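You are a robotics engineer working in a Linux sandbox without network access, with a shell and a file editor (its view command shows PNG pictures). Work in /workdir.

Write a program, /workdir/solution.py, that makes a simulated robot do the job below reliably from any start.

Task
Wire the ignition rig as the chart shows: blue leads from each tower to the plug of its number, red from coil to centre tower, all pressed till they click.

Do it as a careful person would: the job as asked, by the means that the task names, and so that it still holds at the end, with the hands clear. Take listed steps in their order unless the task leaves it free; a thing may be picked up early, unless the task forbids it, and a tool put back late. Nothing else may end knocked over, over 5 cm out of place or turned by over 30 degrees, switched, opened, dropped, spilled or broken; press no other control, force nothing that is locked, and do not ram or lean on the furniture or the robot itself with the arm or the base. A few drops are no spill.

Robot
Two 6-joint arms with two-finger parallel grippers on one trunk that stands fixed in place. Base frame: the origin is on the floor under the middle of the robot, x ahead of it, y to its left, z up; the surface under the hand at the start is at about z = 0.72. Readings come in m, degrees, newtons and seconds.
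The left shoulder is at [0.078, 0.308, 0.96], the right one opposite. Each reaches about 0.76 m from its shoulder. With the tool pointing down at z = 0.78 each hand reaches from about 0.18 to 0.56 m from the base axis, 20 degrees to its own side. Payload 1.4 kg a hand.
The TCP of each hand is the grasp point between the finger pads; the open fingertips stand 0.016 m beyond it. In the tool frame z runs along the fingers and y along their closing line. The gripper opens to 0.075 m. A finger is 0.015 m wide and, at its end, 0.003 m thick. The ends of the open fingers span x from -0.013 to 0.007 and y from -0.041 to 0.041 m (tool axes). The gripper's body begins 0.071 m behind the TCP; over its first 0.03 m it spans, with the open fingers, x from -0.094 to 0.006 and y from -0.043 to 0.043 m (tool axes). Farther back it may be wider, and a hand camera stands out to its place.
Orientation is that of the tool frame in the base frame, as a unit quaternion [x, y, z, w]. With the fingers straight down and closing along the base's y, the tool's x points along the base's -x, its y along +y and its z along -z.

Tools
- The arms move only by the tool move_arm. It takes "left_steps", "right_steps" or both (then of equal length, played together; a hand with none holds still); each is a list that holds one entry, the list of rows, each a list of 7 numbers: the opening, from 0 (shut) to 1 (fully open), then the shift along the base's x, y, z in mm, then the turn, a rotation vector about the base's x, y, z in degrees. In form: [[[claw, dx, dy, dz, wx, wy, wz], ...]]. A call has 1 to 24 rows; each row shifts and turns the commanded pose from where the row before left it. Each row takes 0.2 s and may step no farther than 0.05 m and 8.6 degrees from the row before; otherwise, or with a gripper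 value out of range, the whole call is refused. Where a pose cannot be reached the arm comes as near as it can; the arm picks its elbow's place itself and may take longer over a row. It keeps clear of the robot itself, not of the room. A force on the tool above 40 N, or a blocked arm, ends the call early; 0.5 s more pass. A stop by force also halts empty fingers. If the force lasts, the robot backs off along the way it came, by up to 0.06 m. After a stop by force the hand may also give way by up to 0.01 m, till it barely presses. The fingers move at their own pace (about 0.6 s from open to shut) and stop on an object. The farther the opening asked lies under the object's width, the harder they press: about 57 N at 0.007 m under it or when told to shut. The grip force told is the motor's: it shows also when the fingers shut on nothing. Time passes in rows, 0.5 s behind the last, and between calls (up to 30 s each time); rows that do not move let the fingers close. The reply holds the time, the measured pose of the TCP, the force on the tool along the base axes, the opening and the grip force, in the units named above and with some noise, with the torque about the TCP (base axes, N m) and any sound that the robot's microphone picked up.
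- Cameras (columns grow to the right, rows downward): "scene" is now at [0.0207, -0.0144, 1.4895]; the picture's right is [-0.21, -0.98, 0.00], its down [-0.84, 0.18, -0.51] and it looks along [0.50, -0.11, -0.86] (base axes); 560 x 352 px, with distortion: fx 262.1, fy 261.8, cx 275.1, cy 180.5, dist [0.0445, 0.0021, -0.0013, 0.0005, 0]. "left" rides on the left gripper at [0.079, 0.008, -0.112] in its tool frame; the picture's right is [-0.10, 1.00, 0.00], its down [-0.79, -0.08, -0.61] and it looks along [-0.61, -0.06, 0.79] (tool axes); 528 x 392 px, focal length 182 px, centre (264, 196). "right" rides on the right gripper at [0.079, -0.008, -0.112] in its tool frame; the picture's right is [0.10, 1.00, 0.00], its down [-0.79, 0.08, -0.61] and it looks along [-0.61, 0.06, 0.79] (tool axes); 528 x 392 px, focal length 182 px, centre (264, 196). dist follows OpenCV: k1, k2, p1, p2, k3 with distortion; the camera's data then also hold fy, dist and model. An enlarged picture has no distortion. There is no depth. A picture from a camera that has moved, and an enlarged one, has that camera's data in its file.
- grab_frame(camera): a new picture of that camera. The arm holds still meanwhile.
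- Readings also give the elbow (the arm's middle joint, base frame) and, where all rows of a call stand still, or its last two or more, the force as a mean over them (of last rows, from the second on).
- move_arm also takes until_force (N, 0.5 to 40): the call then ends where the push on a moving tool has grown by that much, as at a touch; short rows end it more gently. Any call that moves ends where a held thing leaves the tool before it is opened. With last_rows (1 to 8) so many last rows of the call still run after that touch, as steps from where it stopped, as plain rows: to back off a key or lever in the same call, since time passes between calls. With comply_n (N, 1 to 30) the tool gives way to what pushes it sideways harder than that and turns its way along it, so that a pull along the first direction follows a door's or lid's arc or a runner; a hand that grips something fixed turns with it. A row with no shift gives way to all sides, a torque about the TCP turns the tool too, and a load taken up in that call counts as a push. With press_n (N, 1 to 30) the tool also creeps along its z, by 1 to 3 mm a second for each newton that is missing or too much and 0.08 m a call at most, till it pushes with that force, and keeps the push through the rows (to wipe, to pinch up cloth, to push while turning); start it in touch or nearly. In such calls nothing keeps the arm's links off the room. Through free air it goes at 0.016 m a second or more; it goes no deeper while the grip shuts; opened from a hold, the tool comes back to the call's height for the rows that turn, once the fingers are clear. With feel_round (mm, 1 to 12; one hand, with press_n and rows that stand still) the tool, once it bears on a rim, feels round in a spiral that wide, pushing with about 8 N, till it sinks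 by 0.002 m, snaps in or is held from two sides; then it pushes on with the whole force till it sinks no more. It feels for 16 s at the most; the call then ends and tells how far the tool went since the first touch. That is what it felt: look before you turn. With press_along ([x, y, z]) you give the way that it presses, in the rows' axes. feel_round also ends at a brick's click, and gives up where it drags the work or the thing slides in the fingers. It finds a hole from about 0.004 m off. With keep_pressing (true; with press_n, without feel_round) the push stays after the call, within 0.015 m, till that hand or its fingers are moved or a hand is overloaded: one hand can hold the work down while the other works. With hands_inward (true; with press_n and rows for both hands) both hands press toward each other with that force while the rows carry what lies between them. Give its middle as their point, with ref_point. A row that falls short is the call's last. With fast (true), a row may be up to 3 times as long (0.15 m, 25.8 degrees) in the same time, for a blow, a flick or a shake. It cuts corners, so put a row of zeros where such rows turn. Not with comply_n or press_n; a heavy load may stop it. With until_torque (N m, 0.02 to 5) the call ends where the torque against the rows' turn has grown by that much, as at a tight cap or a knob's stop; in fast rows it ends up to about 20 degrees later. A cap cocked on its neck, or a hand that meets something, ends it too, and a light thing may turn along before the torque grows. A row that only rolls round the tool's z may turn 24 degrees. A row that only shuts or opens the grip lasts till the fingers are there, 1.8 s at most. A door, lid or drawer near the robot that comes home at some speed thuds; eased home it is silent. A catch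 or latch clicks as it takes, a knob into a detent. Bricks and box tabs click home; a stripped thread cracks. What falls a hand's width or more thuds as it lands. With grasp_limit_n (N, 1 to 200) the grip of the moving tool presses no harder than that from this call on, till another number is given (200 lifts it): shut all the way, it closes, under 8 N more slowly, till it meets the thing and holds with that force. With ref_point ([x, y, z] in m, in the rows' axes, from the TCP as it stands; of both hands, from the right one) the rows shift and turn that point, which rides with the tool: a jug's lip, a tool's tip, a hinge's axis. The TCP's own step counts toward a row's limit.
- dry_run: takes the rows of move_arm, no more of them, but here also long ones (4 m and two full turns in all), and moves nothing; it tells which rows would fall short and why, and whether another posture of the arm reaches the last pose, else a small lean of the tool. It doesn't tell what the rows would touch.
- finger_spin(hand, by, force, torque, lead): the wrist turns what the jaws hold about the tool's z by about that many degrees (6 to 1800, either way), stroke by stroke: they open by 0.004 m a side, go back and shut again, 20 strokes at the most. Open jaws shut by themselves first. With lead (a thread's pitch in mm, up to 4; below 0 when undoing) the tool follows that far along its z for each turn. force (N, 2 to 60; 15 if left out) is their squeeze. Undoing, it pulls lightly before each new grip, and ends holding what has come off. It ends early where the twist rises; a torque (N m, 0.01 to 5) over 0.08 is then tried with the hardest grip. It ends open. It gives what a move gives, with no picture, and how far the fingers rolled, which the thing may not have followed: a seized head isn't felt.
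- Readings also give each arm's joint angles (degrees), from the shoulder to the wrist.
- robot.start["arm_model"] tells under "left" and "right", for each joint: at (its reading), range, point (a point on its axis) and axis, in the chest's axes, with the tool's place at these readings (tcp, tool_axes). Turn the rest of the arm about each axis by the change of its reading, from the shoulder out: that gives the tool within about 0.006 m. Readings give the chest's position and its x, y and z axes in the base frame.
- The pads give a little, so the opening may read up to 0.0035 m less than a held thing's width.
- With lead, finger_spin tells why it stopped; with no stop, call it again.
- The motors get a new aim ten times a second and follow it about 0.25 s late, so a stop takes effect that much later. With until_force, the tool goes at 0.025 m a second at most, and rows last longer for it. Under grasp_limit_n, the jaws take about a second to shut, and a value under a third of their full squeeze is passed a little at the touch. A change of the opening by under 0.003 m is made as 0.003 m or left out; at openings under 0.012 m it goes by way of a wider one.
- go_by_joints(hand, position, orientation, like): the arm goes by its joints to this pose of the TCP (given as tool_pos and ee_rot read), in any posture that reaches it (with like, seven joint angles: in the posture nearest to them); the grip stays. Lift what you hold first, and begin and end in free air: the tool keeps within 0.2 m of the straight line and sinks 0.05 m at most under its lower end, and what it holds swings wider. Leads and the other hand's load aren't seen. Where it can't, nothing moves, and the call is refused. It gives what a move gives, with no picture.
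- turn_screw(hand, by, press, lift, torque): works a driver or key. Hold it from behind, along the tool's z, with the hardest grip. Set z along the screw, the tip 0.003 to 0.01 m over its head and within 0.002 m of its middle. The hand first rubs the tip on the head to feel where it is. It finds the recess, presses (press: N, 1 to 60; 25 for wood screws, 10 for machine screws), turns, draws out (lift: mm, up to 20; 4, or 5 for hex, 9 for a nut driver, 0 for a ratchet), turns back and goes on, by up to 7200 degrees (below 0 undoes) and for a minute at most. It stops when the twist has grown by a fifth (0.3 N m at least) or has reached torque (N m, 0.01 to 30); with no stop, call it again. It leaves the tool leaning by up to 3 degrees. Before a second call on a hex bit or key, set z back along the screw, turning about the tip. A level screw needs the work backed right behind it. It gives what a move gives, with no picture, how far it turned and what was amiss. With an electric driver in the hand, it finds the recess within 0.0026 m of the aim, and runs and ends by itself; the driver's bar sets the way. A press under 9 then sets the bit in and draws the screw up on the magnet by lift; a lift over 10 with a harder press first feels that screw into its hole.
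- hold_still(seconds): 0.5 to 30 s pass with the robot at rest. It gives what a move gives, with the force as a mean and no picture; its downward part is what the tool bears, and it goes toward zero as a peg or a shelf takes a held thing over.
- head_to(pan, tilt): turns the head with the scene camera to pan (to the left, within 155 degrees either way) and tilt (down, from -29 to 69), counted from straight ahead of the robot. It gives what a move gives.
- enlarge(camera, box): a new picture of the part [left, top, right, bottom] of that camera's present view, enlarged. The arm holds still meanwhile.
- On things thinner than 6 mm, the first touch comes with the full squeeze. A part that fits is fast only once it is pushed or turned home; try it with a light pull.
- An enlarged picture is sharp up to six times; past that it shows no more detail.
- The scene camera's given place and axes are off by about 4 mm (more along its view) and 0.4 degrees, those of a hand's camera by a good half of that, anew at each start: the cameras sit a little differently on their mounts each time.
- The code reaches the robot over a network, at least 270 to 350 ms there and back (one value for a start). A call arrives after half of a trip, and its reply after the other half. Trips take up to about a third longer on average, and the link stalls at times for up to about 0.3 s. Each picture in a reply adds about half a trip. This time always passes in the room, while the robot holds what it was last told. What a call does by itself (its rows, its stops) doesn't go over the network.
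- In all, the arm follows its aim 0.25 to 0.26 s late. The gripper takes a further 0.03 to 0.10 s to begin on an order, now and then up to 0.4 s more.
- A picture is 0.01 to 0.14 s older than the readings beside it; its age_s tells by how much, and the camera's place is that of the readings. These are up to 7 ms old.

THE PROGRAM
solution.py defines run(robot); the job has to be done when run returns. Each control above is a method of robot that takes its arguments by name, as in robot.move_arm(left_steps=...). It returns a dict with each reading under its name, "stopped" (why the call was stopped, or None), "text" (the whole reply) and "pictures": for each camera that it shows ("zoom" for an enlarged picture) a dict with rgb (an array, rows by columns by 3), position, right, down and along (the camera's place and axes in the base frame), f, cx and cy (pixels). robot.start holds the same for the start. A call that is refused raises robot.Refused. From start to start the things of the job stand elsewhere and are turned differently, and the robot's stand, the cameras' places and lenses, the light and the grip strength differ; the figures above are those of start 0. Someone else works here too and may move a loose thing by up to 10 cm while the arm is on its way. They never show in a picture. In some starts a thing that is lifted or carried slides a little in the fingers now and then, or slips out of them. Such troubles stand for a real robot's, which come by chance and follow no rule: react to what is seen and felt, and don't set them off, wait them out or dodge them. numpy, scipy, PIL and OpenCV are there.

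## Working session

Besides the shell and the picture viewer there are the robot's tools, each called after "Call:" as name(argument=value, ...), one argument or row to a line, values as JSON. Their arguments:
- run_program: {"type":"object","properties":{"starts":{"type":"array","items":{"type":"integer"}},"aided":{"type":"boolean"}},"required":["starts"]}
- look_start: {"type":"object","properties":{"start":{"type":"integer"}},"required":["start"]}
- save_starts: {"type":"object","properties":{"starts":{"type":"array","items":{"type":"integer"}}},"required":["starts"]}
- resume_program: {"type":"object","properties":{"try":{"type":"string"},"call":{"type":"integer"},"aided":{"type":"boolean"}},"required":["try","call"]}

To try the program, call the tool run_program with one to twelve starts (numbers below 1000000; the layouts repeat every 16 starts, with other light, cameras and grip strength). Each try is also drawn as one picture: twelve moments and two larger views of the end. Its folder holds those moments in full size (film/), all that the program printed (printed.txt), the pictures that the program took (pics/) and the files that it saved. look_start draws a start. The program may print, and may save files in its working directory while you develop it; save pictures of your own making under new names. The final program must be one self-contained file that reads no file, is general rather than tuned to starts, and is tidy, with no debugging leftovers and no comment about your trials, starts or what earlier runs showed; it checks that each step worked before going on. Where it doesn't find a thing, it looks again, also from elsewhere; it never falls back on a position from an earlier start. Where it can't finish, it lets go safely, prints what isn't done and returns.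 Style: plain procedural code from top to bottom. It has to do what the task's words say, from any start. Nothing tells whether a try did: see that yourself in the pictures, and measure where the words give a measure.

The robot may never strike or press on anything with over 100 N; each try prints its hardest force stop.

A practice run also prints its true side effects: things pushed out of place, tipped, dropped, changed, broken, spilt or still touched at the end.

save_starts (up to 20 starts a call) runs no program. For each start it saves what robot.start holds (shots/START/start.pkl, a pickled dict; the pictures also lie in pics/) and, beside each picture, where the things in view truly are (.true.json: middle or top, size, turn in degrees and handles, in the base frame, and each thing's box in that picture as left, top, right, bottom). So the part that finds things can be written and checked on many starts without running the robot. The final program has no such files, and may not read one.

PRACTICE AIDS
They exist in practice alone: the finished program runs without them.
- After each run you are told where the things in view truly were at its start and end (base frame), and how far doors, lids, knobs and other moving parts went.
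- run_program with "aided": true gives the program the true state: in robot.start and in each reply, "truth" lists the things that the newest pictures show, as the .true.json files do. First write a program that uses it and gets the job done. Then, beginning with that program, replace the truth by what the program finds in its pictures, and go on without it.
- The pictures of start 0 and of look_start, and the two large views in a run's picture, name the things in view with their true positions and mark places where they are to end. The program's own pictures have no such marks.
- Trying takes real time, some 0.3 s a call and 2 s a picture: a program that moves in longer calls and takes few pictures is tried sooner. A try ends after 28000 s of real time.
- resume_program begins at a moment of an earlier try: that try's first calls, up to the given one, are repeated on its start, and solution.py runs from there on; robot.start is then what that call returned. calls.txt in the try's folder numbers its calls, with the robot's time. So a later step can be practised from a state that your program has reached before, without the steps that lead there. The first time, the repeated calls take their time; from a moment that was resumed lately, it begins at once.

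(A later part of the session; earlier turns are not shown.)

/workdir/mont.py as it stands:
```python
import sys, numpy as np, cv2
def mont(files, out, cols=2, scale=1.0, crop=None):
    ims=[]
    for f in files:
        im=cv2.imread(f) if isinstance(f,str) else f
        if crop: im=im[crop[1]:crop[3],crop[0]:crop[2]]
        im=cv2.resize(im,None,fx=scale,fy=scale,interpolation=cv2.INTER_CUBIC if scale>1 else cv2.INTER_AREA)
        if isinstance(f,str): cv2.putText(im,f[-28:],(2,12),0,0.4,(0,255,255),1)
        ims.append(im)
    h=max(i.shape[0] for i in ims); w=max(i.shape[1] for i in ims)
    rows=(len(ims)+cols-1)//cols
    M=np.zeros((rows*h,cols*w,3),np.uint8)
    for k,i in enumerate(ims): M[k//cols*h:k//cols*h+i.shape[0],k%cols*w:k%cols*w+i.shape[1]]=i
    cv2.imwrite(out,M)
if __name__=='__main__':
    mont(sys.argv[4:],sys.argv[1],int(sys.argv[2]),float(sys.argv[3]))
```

View /workdir/v/a.png

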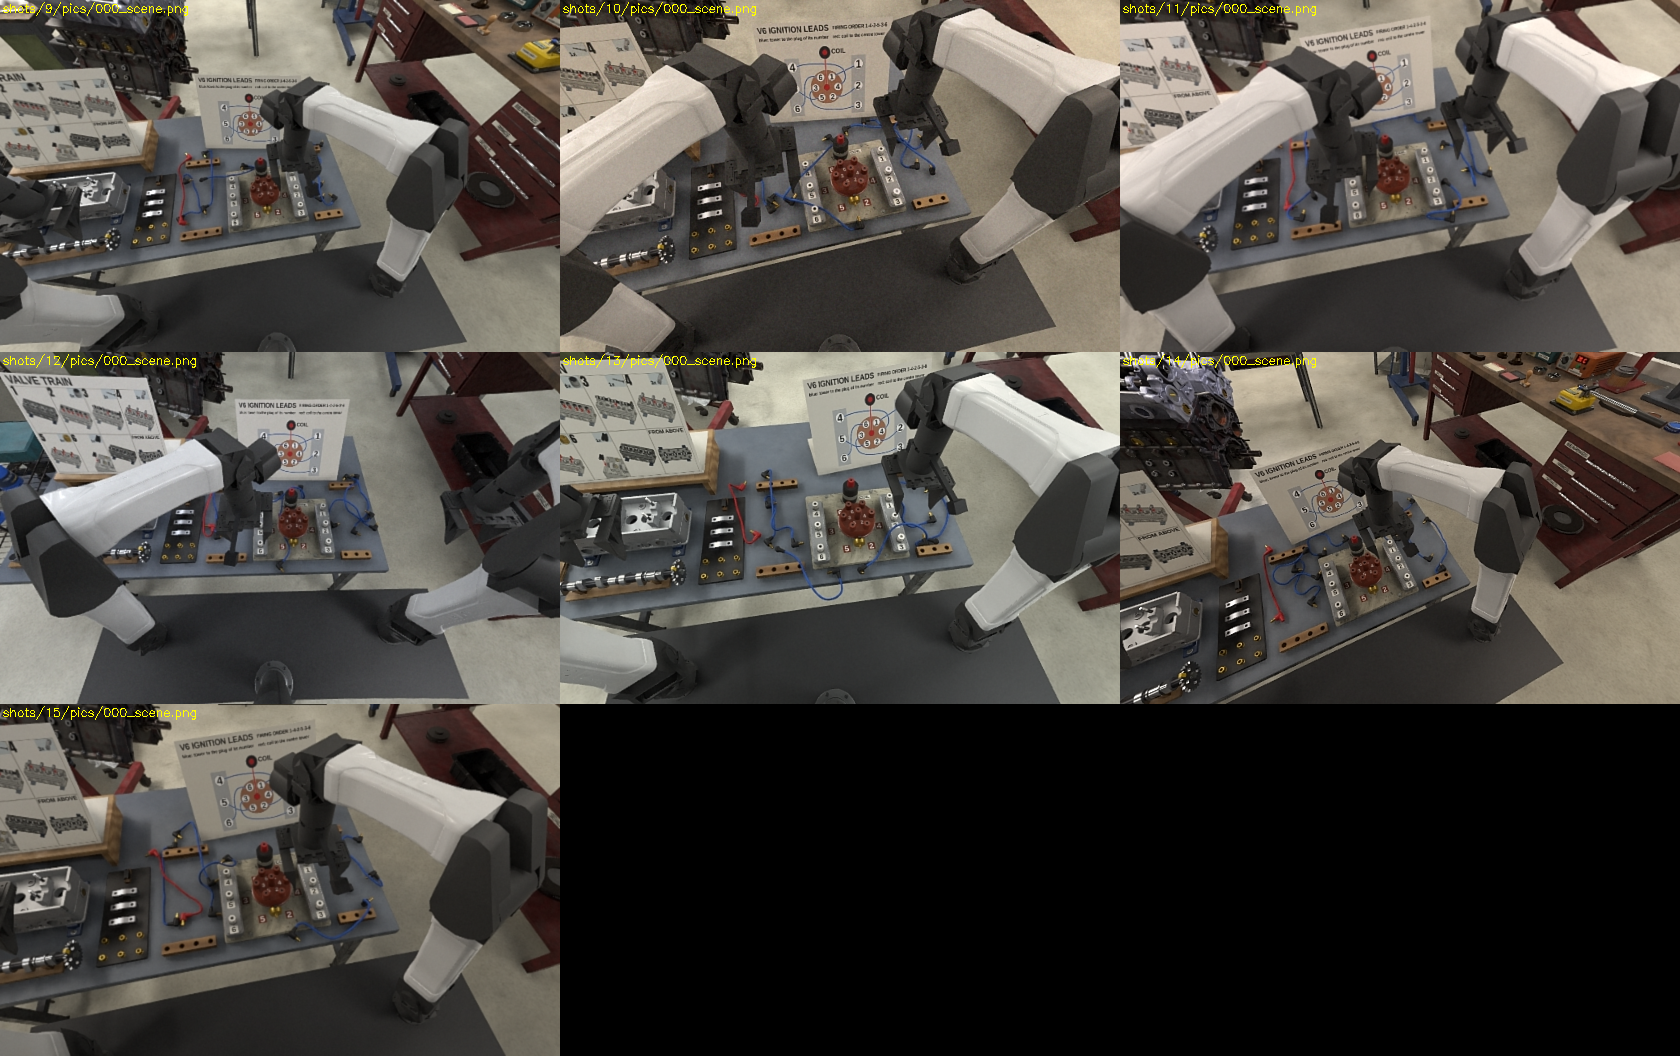

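```bash
cd /workdir; cat > solution.py <<'E'
import numpy as np, pickle, time, os
def run(robot):
    print(os.getcwd(), [m for m in dir(robot) if not m.startswith('_')])
    print(robot.start.keys())
    print(robot.start.get('truth'))
    for box in ([190,80,400,212],[240,100,340,190],[245,110,335,167],[190,90,280,147],[190,140,280,197],[320,80,410,137],[320,130,410,187],[220,0,340,100]):
        r=robot.enlarge(camera='scene',box=box)
        print(r.keys()); print(r['text'])
        for k,p in r['pictures'].items(): print(k,{a:(b if a!='rgb' else b.shape) for a,b in p.items()})
    print(r.get('truth'))
E
```

```text
(no output)
```

Call:
run_program(
  starts=[8],
  aided=true,
)

```text
start 8: the program ran to its end; ended at 4 s after 8 calls; force stops 0; side effects: none; picture: runs/002_start8/film.png
truly, at the start (base frame, m): blue ignition lead middle [0.477, 0.15, 0.736]; black boot middle [0.399, 0.115, 0.728], turned 168.0 degrees; black boot middle [0.557, 0.152, 0.728], turned 57.0 degrees; blue ignition lead middle [0.573, 0.189, 0.736]; black boot middle [0.413, 0.162, 0.728], turned 11.0 degrees; black boot middle [0.686, 0.164, 0.728], turned -145.0 degrees; blue ignition lead middle [0.535, 0.196, 0.738]; black boot middle [0.396, 0.157, 0.736], turned 4.0 degrees; black boot middle [0.663, 0.24, 0.73], turned 116.0 degrees; blue ignition lead middle [0.541, -0.295, 0.75]; black boot middle [0.454, -0.351, 0.728], turned -16.0 degrees; black boot middle [0.556, -0.273, 0.727], turned 12.0 degrees; blue ignition lead middle [0.554, -0.308, 0.736]; black boot middle [0.439, -0.302, 0.731], turned 114.0 degrees; black boot middle [0.695, -0.321, 0.735], turned 38.0 degrees; blue ignition lead middle [0.495, -0.38, 0.723]
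truly, at the end (base frame, m): blue ignition lead middle [0.477, 0.15, 0.736]; black boot middle [0.399, 0.115, 0.728], turned 168.0 degrees; black boot middle [0.557, 0.152, 0.728], turned 57.0 degrees; blue ignition lead middle [0.573, 0.189, 0.736]; black boot middle [0.413, 0.162, 0.728], turned 11.0 degrees; black boot middle [0.686, 0.164, 0.728], turned -145.0 degrees; blue ignition lead middle [0.535, 0.196, 0.738]; black boot middle [0.396, 0.157, 0.736], turned 4.0 degrees; black boot middle [0.663, 0.24, 0.73], turned 116.0 degrees; blue ignition lead middle [0.541, -0.295, 0.75]; black boot middle [0.454, -0.351, 0.728], turned -16.0 degrees; black boot middle [0.556, -0.273, 0.727], turned 12.0 degrees; blue ignition lead middle [0.554, -0.308, 0.736]; black boot middle [0.439, -0.302, 0.731], turned 114.0 degrees; black boot middle [0.695, -0.321, 0.735], turned 38.0 degrees; blue ignition lead middle [0.495, -0.38, 0.723]
: [0.477, 0.15, 0.736], 'corners': [[0.575, 0.186, 0.734], [0.367, 0.124, 0.726], [0.375, 0.107, 0.728], [0.576, 0.18, 0.747]], 'top_z': 0.756}, {'name': 'black boot', 'centre': [0.399, 0.115, 0.728], 'size': [0.016, 0.03, 0.04], 'yaw': 168.0, 'tilt': 90, 'foot_top_z': [0.719, 0.737]}, {'name': 'black boot', 'centre': [0.557, 0.152, 0.728], 'size': [0.016, 0.03, 0.04], 'yaw': 57.0, 'tilt': 90, 'foot_top_z': [0.719, 0.737]}, {'name': 'blue ignition lead', 'centre': [0.573, 0.189, 0.736], 'corners': [[0.699, 0.196, 0.738], [0.426, 0.177, 0.727], [0.426, 0.177, 0.727], [0.697, 0.188, 0.728]], 'top_z': 0.747}, {'name': 'black boot', 'centre': [0.413, 0.162, 0.728], 'size': [0.016, 0.03, 0.04], 'yaw': 11.0, 'tilt': 90, 'foot_top_z': [0.719, 0.737]}, {'name': 'black boot', 'centre': [0.686, 0.164, 0.728], 'size': [0.016, 0.03, 0.04], 'yaw':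 -145.0, 'tilt': 90, 'foot_top_z': [0.72, 0.736]}, {'name': 'blue ignition lead', 'centre': [0.535, 0.196, 0.738], 'corners': [[0.671, 0.223, 0.734], [0.394, 0.182, 0.74], [0.395, 0.175, 0.742], [0.671, 0.216, 0.735]], 'top_z': 0.748}, {'name': 'black boot', 'centre': [0.396, 0.157, 0.736], 'size': [0.016, 0.03, 0.04], 'yaw': 4.0, 'tilt': 22, 'foot_top_z': [0.711, 0.761]}, {'name': 'black boot', 'centre': [0.663, 0.24, 0.73], 'size': [0.016, 0.03, 0.04], 'yaw': 116.0, 'tilt': 83, 'foot_top_z': [0.717, 0.743]}, {'name': 'blue ignition lead', 'centre': [0.541, -0.295, 0.75], 'corners': [[0.602, -0.26, 0.725], [0.446, -0.315, 0.73], [0.442, -0.336, 0.729], [0.613, -0.283, 0.748]], 'top_z': 0.781}, {'name': 'black boot', 'centre': [0.454, -0.351, 0.728], 'size': [0.016, 0.03, 0.04], 'yaw': -16.0, 'tilt': 87, 'foot_top_z': [0.719, 0.738]}, {'name': 'black boot', 'centre': [0.556, -0.273, 0.727], 'size': [0.016, 0.03, 0.04], 'yaw': 12.0, 'tilt': 90, 'foot_top_z': [0.717, 0.738]}, {'name': 'blue ignition lead', 'centre': [0.554, -0.308, 0.736], 'corners': [[0.684, -0.291, 0.744], [0.416, -0.314, 0.726], [0.416, -0.314, 0.726], [0.69, -0.304, 0.743]], 'top_z': 0.745}, {'name': 'black boot', 'centre': [0.439, -0.302, 0.731], 'size': [0.016, 0.03, 0.04], 'yaw': 114.0, 'tilt': 45, 'foot_top_z': [0.704, 0.757]}, {'name': 'black boot', 'centre': [0.695, -0.321, 0.735], 'size': [0.016, 0.03, 0.04], 'yaw': 38.0, 'tilt': 40, 'foot_top_z': [0.713, 0.757]}, {'name': 'blue ignition lead', 'centre': [0.495, -0.38, 0.723], 'corners': [[0.593, -0.301, 0.725], [0.387, -0.423, 0.726], [0.391, -0.433, 0.717], [0.598, -0.313, 0.724]], 'top_z': 0.728}]
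```

```bash
cd /workdir; ls -R runs/002_start8 | head -60; cut -c1-600 runs/002_start8/printed.txt | head -50; cat runs/002_start8/calls.txt
```

```text
runs/002_start8:
calls.txt
film
film.png
pics
printed.txt
solution.py

runs/002_start8/film:
00_0s.png
01_0s.png
02_0s.png
03_0s.png
04_0s.png
05_0s.png
06_4s.png
07_4s.png
08_4s.png
09_4s.png
10_4s.png
11_4s.png

runs/002_start8/pics:
000_left.json
000_left.png
000_right.json
000_right.png
000_scene.json
000_scene.png
001_zoom.json
001_zoom.png
002_zoom.json
002_zoom.png
003_zoom.json
003_zoom.png
004_zoom.json
004_zoom.png
005_zoom.json
005_zoom.png
006_zoom.json
006_zoom.png
007_zoom.json
007_zoom.png
008_zoom.json
008_zoom.png
/workdir/runs/002_start8 ['Refused', 'start']
dict_keys(['stopped', 'text', 'time_s', 'left_tool_pos', 'left_ee_rot', 'left_force', 'left_torque', 'left_opening', 'left_grasp_force', 'left_joint angles', 'left_elbow', 'right_tool_pos', 'right_ee_rot', 'right_force', 'right_torque', 'right_opening', 'right_grasp_force', 'right_joint angles', 'right_elbow', 'chest position', 'chest axes', 'head pan, tilt', 'truth', 'pictures', 'arm_model'])
[{'name': 'blue ignition lead', 'centre': [0.477, 0.15, 0.736], 'corners': [[0.575, 0.186, 0.734], [0.367, 0.124, 0.726], [0.375, 0.107, 0.728], [0.576, 0.18, 0.747]], 'top_z': 0.756}, {'name': 'black boot', 'centre': [0.399, 0.115, 0.728], 'size': [0.016, 0.03, 0.04], 'yaw': 168.0, 'tilt': 90, 'foot_top_z': [0.719, 0.737]}, {'name': 'black boot', 'centre': [0.557, 0.152, 0.728], 'size': [0.016, 0.03, 0.04], 'yaw': 57.0, 'tilt': 90, 'foot_top_z': [0.719, 0.737]}, {'name': 'blue ignition lead', 'centre': [0.573, 0.189, 0.736], 'corners': [[0.699, 0.196, 0.738], [0.426, 0.177, 0.727], [0.426, 0.
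dict_keys(['stopped', 'text', '2.67 times; it has an f, cx and cy of its own', 'truth', 'pictures'])
2.67 times; it has an f, cx and cy of its own
zoom {'position': array([ 0.0103, -0.0029,  1.4791]), 'right': array([-0.0517, -0.9987,  0.    ]), 'down': array([-0.9308,  0.0482, -0.3624]), 'along': array([ 0.3619, -0.0187, -0.932 ]), 'f': 624.8, 'cx': 228.4, 'cy': 265.7, 'age_s': 0.04, 'rgb': (350, 560, 3)}
dict_keys(['stopped', 'text', '3.91 times; it has an f, cx and cy of its own', 'truth', 'pictures'])
3.91 times; it has an f, cx and cy of its own
zoom {'position': array([ 0.0103, -0.0029,  1.4791]), 'right': array([-0.0517, -0.9987,  0.    ]), 'down': array([-0.9308,  0.0482, -0.3624]), 'along': array([ 0.3619, -0.0187, -0.932 ]), 'f': 915.0, 'cx': 222.1, 'cy': 312.8, 'age_s': 0.029, 'rgb': (350, 560, 3)}
dict_keys(['stopped', 'text', '6.17 times; it has an f, cx and cy of its own', 'truth', 'pictures'])
6.17 times; it has an f, cx and cy of its own
zoom {'position': array([ 0.0103, -0.0029,  1.4791]), 'right': array([-0.0517, -0.9987,  0.    ]), 'down': array([-0.9308,  0.0482, -0.3624]), 'along': array([ 0.3619, -0.0187, -0.932 ]), 'f': 1444.5, 'cx': 188.5, 'cy': 432.9, 'age_s': 0.027, 'rgb': (350, 560, 3)}
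dict_keys(['stopped', 'text', '6.19 times; it has an f, cx and cy of its own', 'truth', 'pictures'])
6.19 times; it has an f, cx and cy of its own
zoom {'position': array([ 0.0103, -0.0029,  1.4791]), 'right': array([-0.0517, -0.9987,  0.    ]), 'down': array([-0.9308,  0.0482, -0.3624]), 'along': array([ 0.3619, -0.0187, -0.932 ]), 'f': 1448.5, 'cx': 526.4, 'cy': 555.9, 'age_s': 0.049, 'rgb': (350, 560, 3)}
dict_keys(['stopped', 'text', '6.14 times; it has an f, cx and cy of its own', 'truth', 'pictures'])
6.14 times; it has an f, cx and cy of its own
zoom {'position': array([ 0.0103, -0.0029,  1.4791]), 'right': array([-0.0517, -0.9987,  0.    ]), 'down': array([-0.9308,  0.0482, -0.3624]), 'along': array([ 0.3619, -0.0187, -0.932 ]), 'f': 1438.3, 'cx': 524.9, 'cy': 248.6, 'age_s': 0.054, 'rgb': (350, 560, 3)}
dict_keys(['stopped', 'text', '6.17 times; it has an f, cx and cy of its own', 'truth', 'pictures'])
6.17 times; it has an f, cx and cy of its own
zoom {'position': array([ 0.0103, -0.0029,  1.4791]), 'right': array([-0.0517, -0.9987,  0.    ]), 'down': array([-0.9308,  0.0482, -0.3624]), 'along': array([ 0.3619, -0.0187, -0.932 ]), 'f': 1444.5, 'cx': -266.0, 'cy': 613.4, 'age_s': 0.043, 'rgb': (350, 560, 3)}
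dict_keys(['stopped', 'text', '6.16 times; it has an f, cx and cy of its own', 'truth', 'pictures'])
6.16 times; it has an f, cx and cy of its own
zoom {'position': array([ 0.0103, -0.0029,  1.4791]), 'right': array([-0.0517, -0.9987,  0.    ]), 'down': array([-0.9308,  0.0482, -0.3624]), 'along': array([ 0.3619, -0.0187, -0.932 ]), 'f': 1442.4, 'cx': -267.0, 'cy': 309.6, 'age_s': 0.045, 'rgb': (350, 560, 3)}
dict_keys(['stopped', 'text', '3.66 times; it has an f, cx and cy of its own', 'truth', 'pictures'])
3.66 times; it has an f, cx and cy of its own
zoom {'position': array([ 0.0103, -0.0029,  1.4791]), 'right': array([-0.0517, -0.9987,  0.    ]), 'down': array([-0.9308,  0.0482, -0.3624]), 'along': array([ 0.3619, -0.0187, -0.932 ]), 'f': 857.7, 'cx': 262.4, 'cy': 642.1, 'age_s': 0.054, 'rgb': (350, 560, 3)}
[{'name': 'blue ignition lead', 'centre': [0.477, 0.15, 0.736], 'corners': [[0.575, 0.186, 0.734], [0.367, 0.124, 0.726], [0.375, 0.107, 0.728], [0.576, 0.18, 0.747]], 'top_z': 0.756}, {'name': 'black boot', 'centre': [0.399, 0.115, 0.728], 'size': [0.016, 0.03, 0.04], 'yaw': 168.0, 'tilt': 90, 'foot_top_z': [0.719, 0.737]}, {'name': 'black boot', 'centre': [0.557, 0.152, 0.728], 'size': [0.016, 0.03, 0.04], 'yaw': 57.0, 'tilt': 90, 'foot_top_z': [0.719, 0.737]}, {'name': 'blue ignition lead', 'centre': [0.573, 0.189, 0.736], 'corners': [[0.699, 0.196, 0.738], [0.426, 0.177, 0.727], [0.426, 0.
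1 0.2 s enlarge
2 0.6 s enlarge
3 1.0 s enlarge
4 1.4 s enlarge
5 1.9 s enlarge
6 2.3 s enlarge
7 2.8 s enlarge
8 3.3 s enlarge
```

```bash
cd /workdir; python3 mont.py v/a.png 2 1.5 runs/002_start8/pics/00{1,3,4,5}_zoom.png;  python3 mont.py v/b.png 2 1.5 runs/002_start8/pics/00{2,6,7,8}_zoom.png
```

```text
(no output)
```

View /workdir/v/a.png

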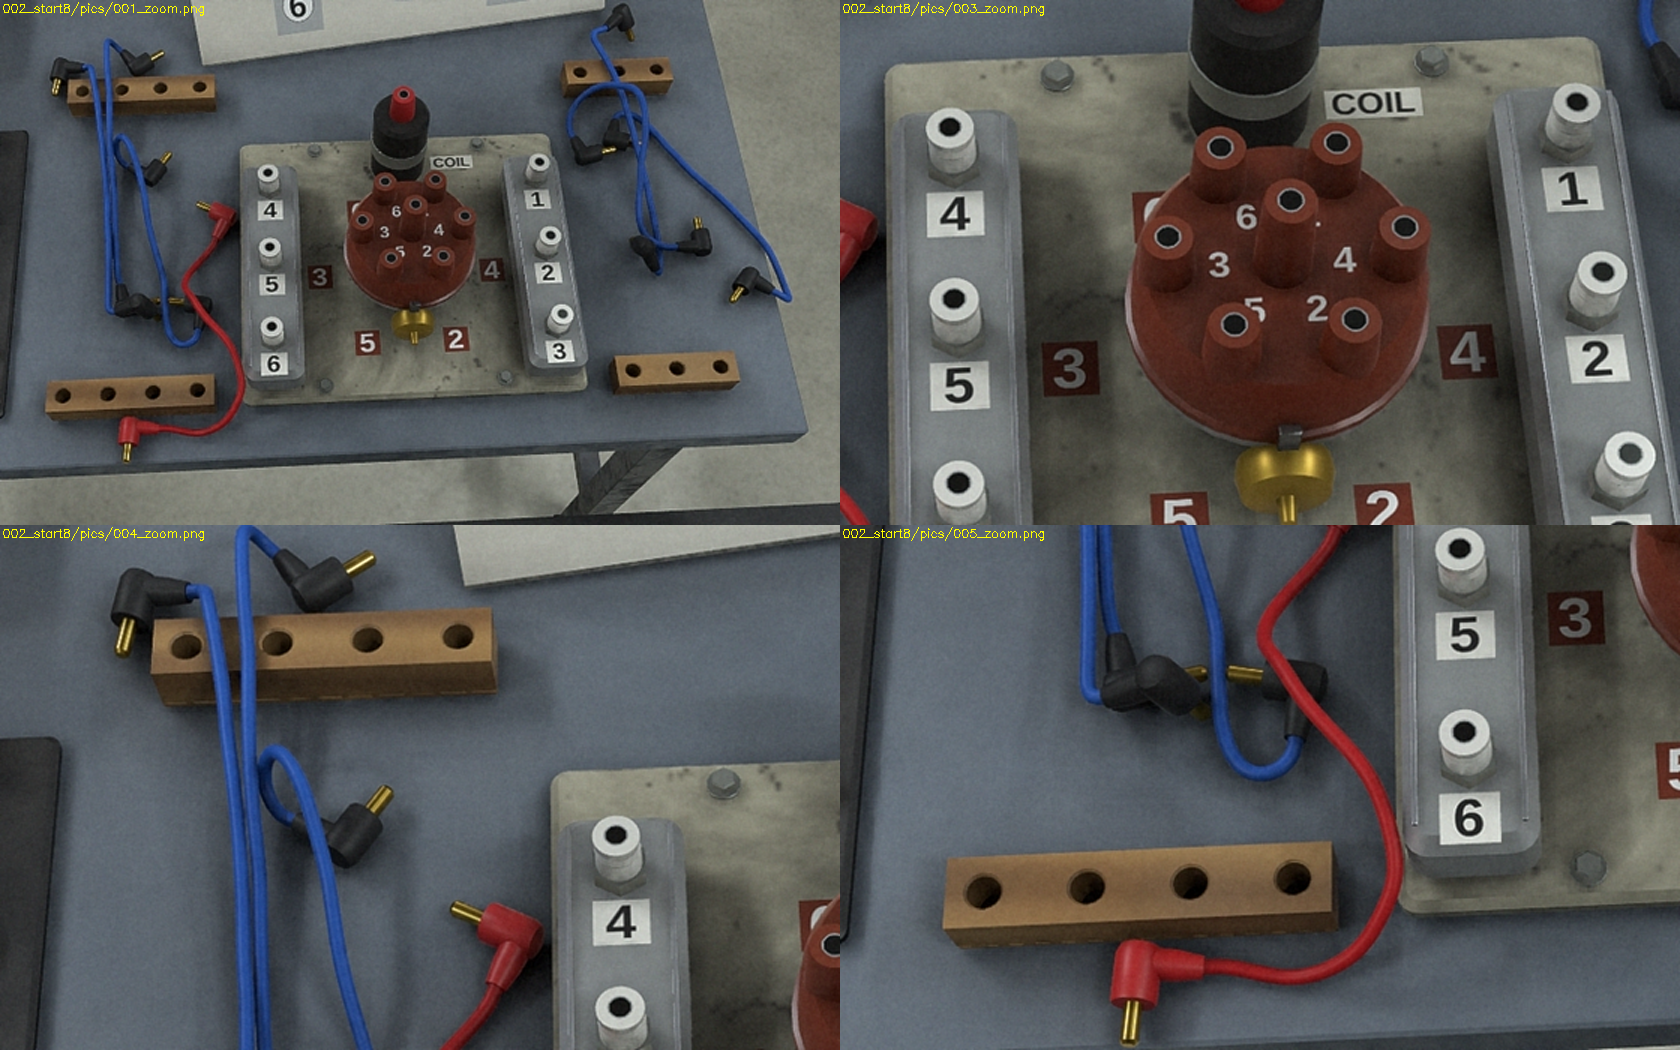

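View /workdir/v/b.png

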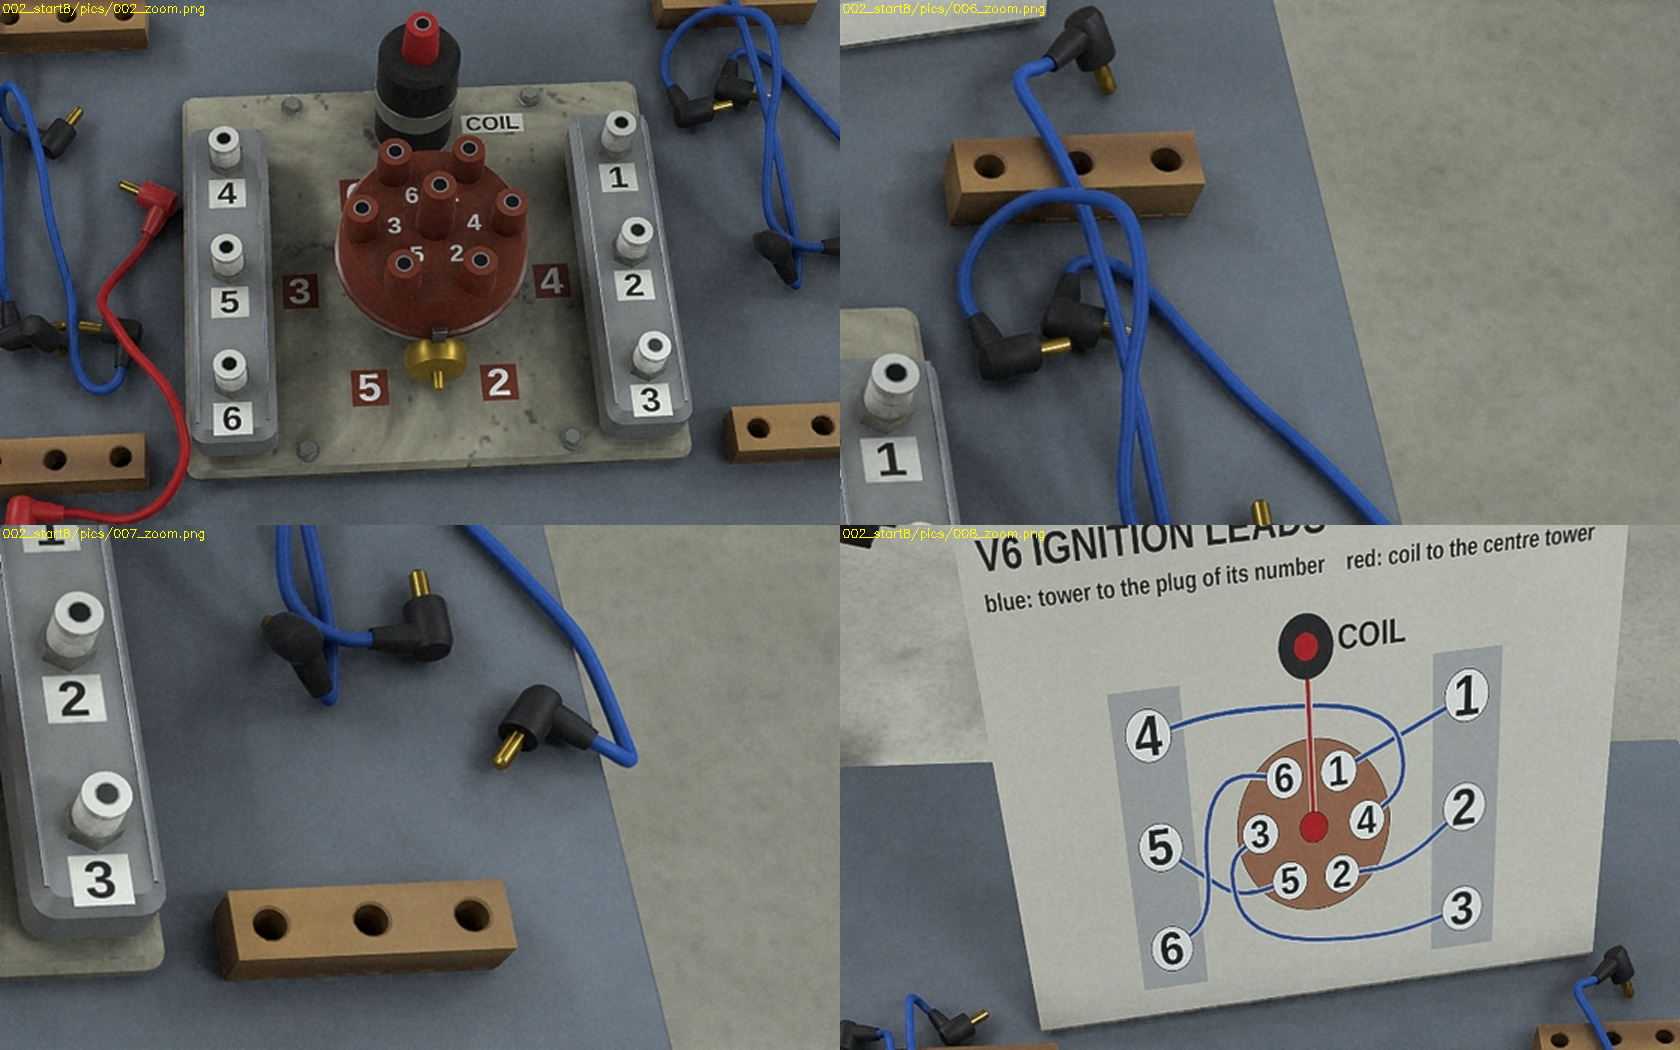

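View /workdir/runs/002_start8/film.png

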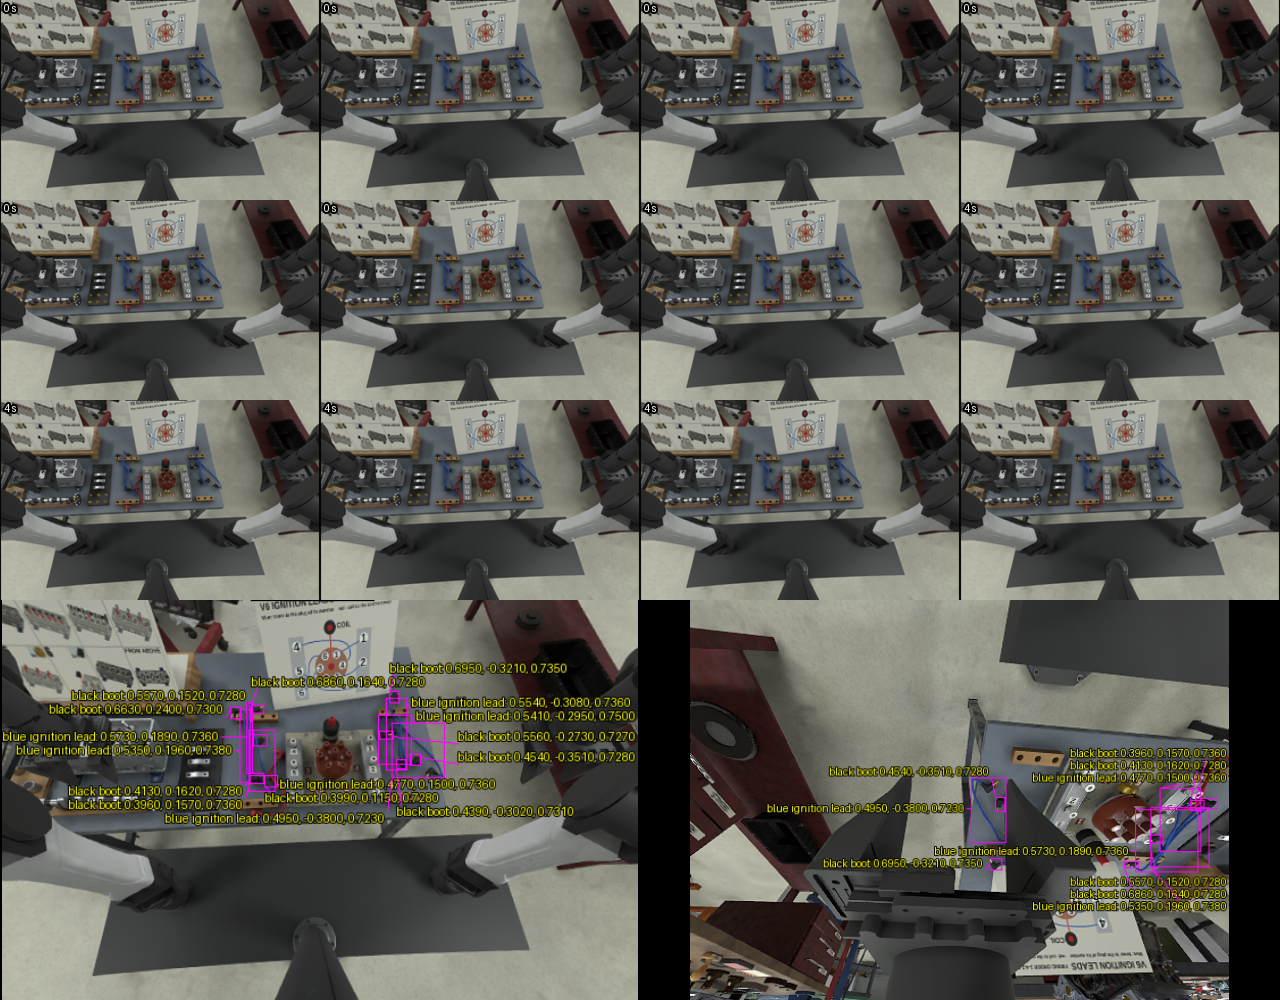

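```bash
cd /workdir; pip list 2>/dev/null | head -40; which gcc g++ cc; cat > solution.py <<'E'
import numpy as np, pickle, time, os
from scipy.spatial.transform import Rotation as Rot
def show(tag,r,t0):
    print('==',tag,'real %.1f'%(time.time()-t0),list(r.get('pictures',{}).keys())); print(r['text'])
def run(robot):
    t=time.time(); r=robot.move_arm(right_steps=[[[1,0,20,0,0,0,0]]*10]); show('move',r,t)
    t=time.time(); r=robot.move_arm(right_steps=[[[1,0,0,0,0,0,0]]*1]); show('still',r,t)
    t=time.time(); r=robot.move_arm(right_steps=[[[1,0,1,0,0,0,0]]*1],left_steps=[[[1,0,1,0,0,0,0]]*1]); show('both',r,t)
    t=time.time(); r=robot.hold_still(seconds=5); show('hold',r,t)
    t=time.time(); r=robot.grab_frame(camera='right'); show('grab',r,t)
    t=time.time(); r=robot.dry_run(right_steps=[[[1,300,200,-100,0,0,0]]]); show('dry',r,t); print(r.keys())
    t=time.time(); r=robot.go_by_joints(hand='right',position=[0.35,-0.1,0.95],orientation=[0,1,0,0]); show('gbj',r,t)
    t=time.time(); r=robot.head_to(pan=-10,tilt=60); show('head',r,t)
    t=time.time(); r=robot.enlarge(camera='right',box=[220,163,308,229]); show('enl',r,t)
    # left hand level, looking at the right one
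    z=np.array([0.3,-0.95,0.0]); z/=np.linalg.norm(z); x=np.array([0,0,1.0]); y=np.cross(z,x)
    q=Rot.from_matrix(np.c_[x,y,z]).as_quat()
    t=time.time(); r=robot.go_by_joints(hand='left',position=[0.33,0.1,1.05],orientation=list(q)); show('gbj',r,t)
    t=time.time(); r=robot.grab_frame(camera='left'); show('grab',r,t)
    t=time.time(); r=robot.grab_frame(camera='scene'); show('grab',r,t)
    t=time.time(); r=robot.enlarge(camera='left',box=[132,0,396,196]); show('enl',r,t)
E
```

```text
which: no gcc in (/usr/local/sbin:/usr/local/bin:/usr/sbin:/usr/bin:/sbin:/bin)
which: no g++ in (/usr/local/sbin:/usr/local/bin:/usr/sbin:/usr/bin:/sbin:/bin)
which: no cc in (/usr/local/sbin:/usr/local/bin:/usr/sbin:/usr/bin:/sbin:/bin)
```

Call:
run_program(
  starts=[8],
)

```text
start 8: the program crashed; ended at 15 s after 10 calls; force stops 0; side effects: none; picture: runs/003_start8/film.png
truly, at the start (base frame, m): blue ignition lead middle [0.477, 0.15, 0.736]; black boot middle [0.399, 0.115, 0.728], turned 168.0 degrees; black boot middle [0.557, 0.152, 0.728], turned 57.0 degrees; blue ignition lead middle [0.573, 0.189, 0.736]; black boot middle [0.413, 0.162, 0.728], turned 11.0 degrees; black boot middle [0.686, 0.164, 0.728], turned -145.0 degrees; blue ignition lead middle [0.535, 0.196, 0.738]; black boot middle [0.396, 0.157, 0.736], turned 4.0 degrees; black boot middle [0.663, 0.24, 0.73], turned 116.0 degrees; blue ignition lead middle [0.541, -0.295, 0.75]; black boot middle [0.454, -0.351, 0.728], turned -16.0 degrees; black boot middle [0.556, -0.273, 0.727], turned 12.0 degrees; blue ignition lead middle [0.554, -0.308, 0.736]; black boot middle [0.439, -0.302, 0.731], turned 114.0 degrees; black boot middle [0.695, -0.321, 0.735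], turned 38.0 degrees; blue ignition lead middle [0.495, -0.38, 0.723]
truly, at the end (base frame, m): blue ignition lead middle [0.477, 0.15, 0.736]; black boot middle [0.399, 0.115, 0.728], turned 168.0 degrees; black boot middle [0.557, 0.152, 0.728], turned 57.0 degrees; blue ignition lead middle [0.573, 0.189, 0.736]; black boot middle [0.413, 0.162, 0.728], turned 11.0 degrees; black boot middle [0.686, 0.164, 0.728], turned -145.0 degrees; blue ignition lead middle [0.535, 0.196, 0.738]; black boot middle [0.396, 0.157, 0.736], turned 4.0 degrees; black boot middle [0.663, 0.24, 0.73], turned 116.0 degrees; blue ignition lead middle [0.541, -0.295, 0.75]; black boot middle [0.454, -0.351, 0.728], turned -16.0 degrees; black boot middle [0.556, -0.273, 0.727], turned 12.0 degrees; blue ignition lead middle [0.554, -0.308, 0.736]; black boot middle [0.439, -0.302, 0.731], turned 114.0 degrees; black boot middle [0.695, -0.321, 0.735], turned 38.0 degrees; blue ignition lead middle [0.495, -0.38, 0.723]
re reaches the last pose from here; it does with the tool turned by [21.0, -21.0, 0.0] degrees about the base axes)
dict_keys(['stopped', 'text', 'right hand would fall short', 'pictures'])
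== gbj real 0.7 []
time_s: 12.9
left_tool_pos: [0.2772, 0.436, 0.9909]
left_ee_rot: [-0.007, 1.0, 0.003, -0.003]
left_force: [-1.6, -1.1, -0.3]
left_torque: [0.0, 0.03, 0.03]
left_opening: 0.0751
left_grasp_force: 0.1
left_joint angles: [-27.3, 5.0, 0.0, 96.9, 78.1, 90.4, -26.6]
left_elbow: [0.0981, 0.3199, 1.2232]
right_tool_pos: [0.3496, -0.1018, 0.9505]
right_ee_rot: [-0.012, 1.0, 0.0, 0.001]
right_force: [-4.5, -2.5, -1.4]
right_torque: [0.01, 0.01, 0.08]
right_opening: 0.0751
right_grasp_force: 0.0
right_joint angles: [30.9, 26.1, 0.0, 79.1, 74.7, 90.1, 29.5]
right_elbow: [0.1771, -0.23, 1.1971]
chest position: [-0.0001, 0.0, 0.9598]
chest axes: [[1.0, 0.0001, 0.0], [-0.0001, 1.0, 0.0], [0.0, 0.0, 1.0]]
head pan, tilt: [-3.0, 68.8]
== head real 0.6 []
time_s: 14.2
left_tool_pos: [0.2774, 0.4357, 0.991]
left_ee_rot: [-0.006, 1.0, 0.003, -0.003]
left_force: [-0.4, 0.2, -0.5]
left_torque: [-0.02, 0.03, 0.03]
left_opening: 0.0751
left_grasp_force: 0.1
left_joint angles: [-27.3, 5.0, 0.0, 96.9, 78.2, 90.4, -26.5]
left_elbow: [0.0981, 0.3199, 1.2232]
right_tool_pos: [0.3495, -0.0999, 0.9502]
right_ee_rot: [-0.005, 1.0, 0.001, 0.002]
right_force: [-4.6, -2.6, -1.8]
right_torque: [-0.01, -0.02, 0.06]
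right_opening: 0.0751
right_grasp_force: 0.2
right_joint angles: [31.1, 26.1, 0.0, 79.1, 74.6, 90.1, 30.4]
right_elbow: [0.1771, -0.23, 1.1971]
chest position: [-0.0001, -0.0001, 0.9598]
chest axes: [[1.0, 0.0, 0.0], [0.0, 1.0, 0.0], [0.0, 0.0, 1.0]]
head pan, tilt: [-9.9, 60.1]
== enl real 0.5 ['zoom']
5.94 times; it has an f, cx and cy of its own
Traceback (most recent call last):
  File "solution.py", line 18, in run
    t=time.time(); r=robot.go_by_joints(hand='left',position=[0.33,0.1,1.05],orientation=list(q)); show('gbj',r,t)
                     ~~~~~~~~~~~~~~~~~~^^^^^^^^^^^^^^^^^^^^^^^^^^^^^^^^^^^^^^^^^^^^^^^^^^^^^^^^^^
Refused: it found no way there; nothing moved
```

```bash
cd /workdir; cat runs/003_start8/printed.txt | grep -v -E "chest|elbow|head pan|torque|grasp_force" | cut -c1-300 | head -150
```

```text
== move real 1.3 []
time_s: 2.7
left_tool_pos: [0.2774, 0.435, 0.9907]
left_ee_rot: [-0.005, 1.0, 0.003, -0.003]
left_force: [1.4, 0.1, 0.9]
left_opening: 0.0751
left_joint angles: [-27.1, 5.0, 0.0, 97.0, 78.2, 90.4, -26.5]
right_tool_pos: [0.2416, -0.2854, 0.991]
right_ee_rot: [-0.007, 1.0, 0.0, 0.002]
right_force: [1.5, -0.1, 1.6]
right_opening: 0.0751
right_joint angles: [3.8, -10.2, 0.0, 111.3, 78.7, 90.0, 3.0]
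right joints allow a turn about the tool's z of: [120.0, -130.0]
== still real 0.5 []
time_s: 3.8
left_tool_pos: [0.2774, 0.435, 0.9907]
left_ee_rot: [-0.005, 1.0, 0.003, -0.003]
left_force: [-0.5, 0.6, -0.3]
left_mean force: [-0.07, 0.08, -0.52]
left_opening: 0.0751
left_joint angles: [-27.1, 5.0, 0.0, 97.0, 78.2, 90.4, -26.5]
right_tool_pos: [0.2415, -0.2844, 0.9908]
right_ee_rot: [0.001, 1.0, 0.0, 0.002]
right_force: [2.4, -0.7, 0.9]
right_mean force: [2.99, -0.88, 1.65]
right_opening: 0.0751
right_joint angles: [3.9, -10.2, 0.0, 111.3, 78.7, 90.0, 4.0]
right joints allow a turn about the tool's z of: [120.0, -130.0]
== both real 0.5 []
time_s: 4.8
left_tool_pos: [0.2771, 0.4357, 0.9908]
left_ee_rot: [-0.006, 1.0, 0.003, -0.003]
left_force: [-3.2, -1.8, -2.2]
left_opening: 0.0751
left_joint angles: [-27.3, 5.0, 0.0, 97.0, 78.2, 90.4, -26.5]
right_tool_pos: [0.2409, -0.2834, 0.9913]
right_ee_rot: [0.001, 1.0, 0.0, 0.001]
right_force: [0.7, -1.5, -1.2]
right_opening: 0.0751
right_joint angles: [4.2, -10.2, 0.0, 111.3, 78.8, 90.0, 4.3]
left joints allow a turn about the tool's z of: [90.0, -150.0]
right joints allow a turn about the tool's z of: [120.0, -130.0]
== hold real 2.3 []
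time_s: 10.6
left_tool_pos: [0.2773, 0.4358, 0.9909]
left_ee_rot: [-0.006, 1.0, 0.003, -0.003]
left_force: [-1.3, -1.3, -1.4]
left_mean force: [-2.33, -1.61, -1.51]
left_opening: 0.0751
left_joint angles: [-27.3, 5.0, 0.0, 96.9, 78.1, 90.4, -26.5]
right_tool_pos: [0.2408, -0.2833, 0.9915]
right_ee_rot: [0.001, 1.0, 0.0, 0.001]
right_force: [1.3, -0.8, -0.5]
right_mean force: [1.24, -1.06, -0.87]
right_opening: 0.0751
right_joint angles: [4.2, -10.2, 0.0, 111.3, 78.9, 90.0, 4.3]
== grab real 0.7 ['right']
taken
== dry real 0.3 []
right hand would fall short: row 1 (row 1: joint 4 at its end (1 is at the shoulder); short by 0.079 m and 0.0 degrees; no clear posture reaches the last pose from here; it does with the tool turned by [21.0, -21.0, 0.0] degrees about the base axes)
dict_keys(['stopped', 'text', 'right hand would fall short', 'pictures'])
== gbj real 0.7 []
time_s: 12.9
left_tool_pos: [0.2772, 0.436, 0.9909]
left_ee_rot: [-0.007, 1.0, 0.003, -0.003]
left_force: [-1.6, -1.1, -0.3]
left_opening: 0.0751
left_joint angles: [-27.3, 5.0, 0.0, 96.9, 78.1, 90.4, -26.6]
right_tool_pos: [0.3496, -0.1018, 0.9505]
right_ee_rot: [-0.012, 1.0, 0.0, 0.001]
right_force: [-4.5, -2.5, -1.4]
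right_opening: 0.0751
right_joint angles: [30.9, 26.1, 0.0, 79.1, 74.7, 90.1, 29.5]
== head real 0.6 []
time_s: 14.2
left_tool_pos: [0.2774, 0.4357, 0.991]
left_ee_rot: [-0.006, 1.0, 0.003, -0.003]
left_force: [-0.4, 0.2, -0.5]
left_opening: 0.0751
left_joint angles: [-27.3, 5.0, 0.0, 96.9, 78.2, 90.4, -26.5]
right_tool_pos: [0.3495, -0.0999, 0.9502]
right_ee_rot: [-0.005, 1.0, 0.001, 0.002]
right_force: [-4.6, -2.6, -1.8]
right_opening: 0.0751
right_joint angles: [31.1, 26.1, 0.0, 79.1, 74.6, 90.1, 30.4]
== enl real 0.5 ['zoom']
5.94 times; it has an f, cx and cy of its own
Traceback (most recent call last):
  File "solution.py", line 18, in run
    t=time.time(); r=robot.go_by_joints(hand='left',position=[0.33,0.1,1.05],orientation=list(q)); show('gbj',r,t)
                     ~~~~~~~~~~~~~~~~~~^^^^^^^^^^^^^^^^^^^^^^^^^^^^^^^^^^^^^^^^^^^^^^^^^^^^^^^^^^
Refused: it found no way there; nothing moved
```

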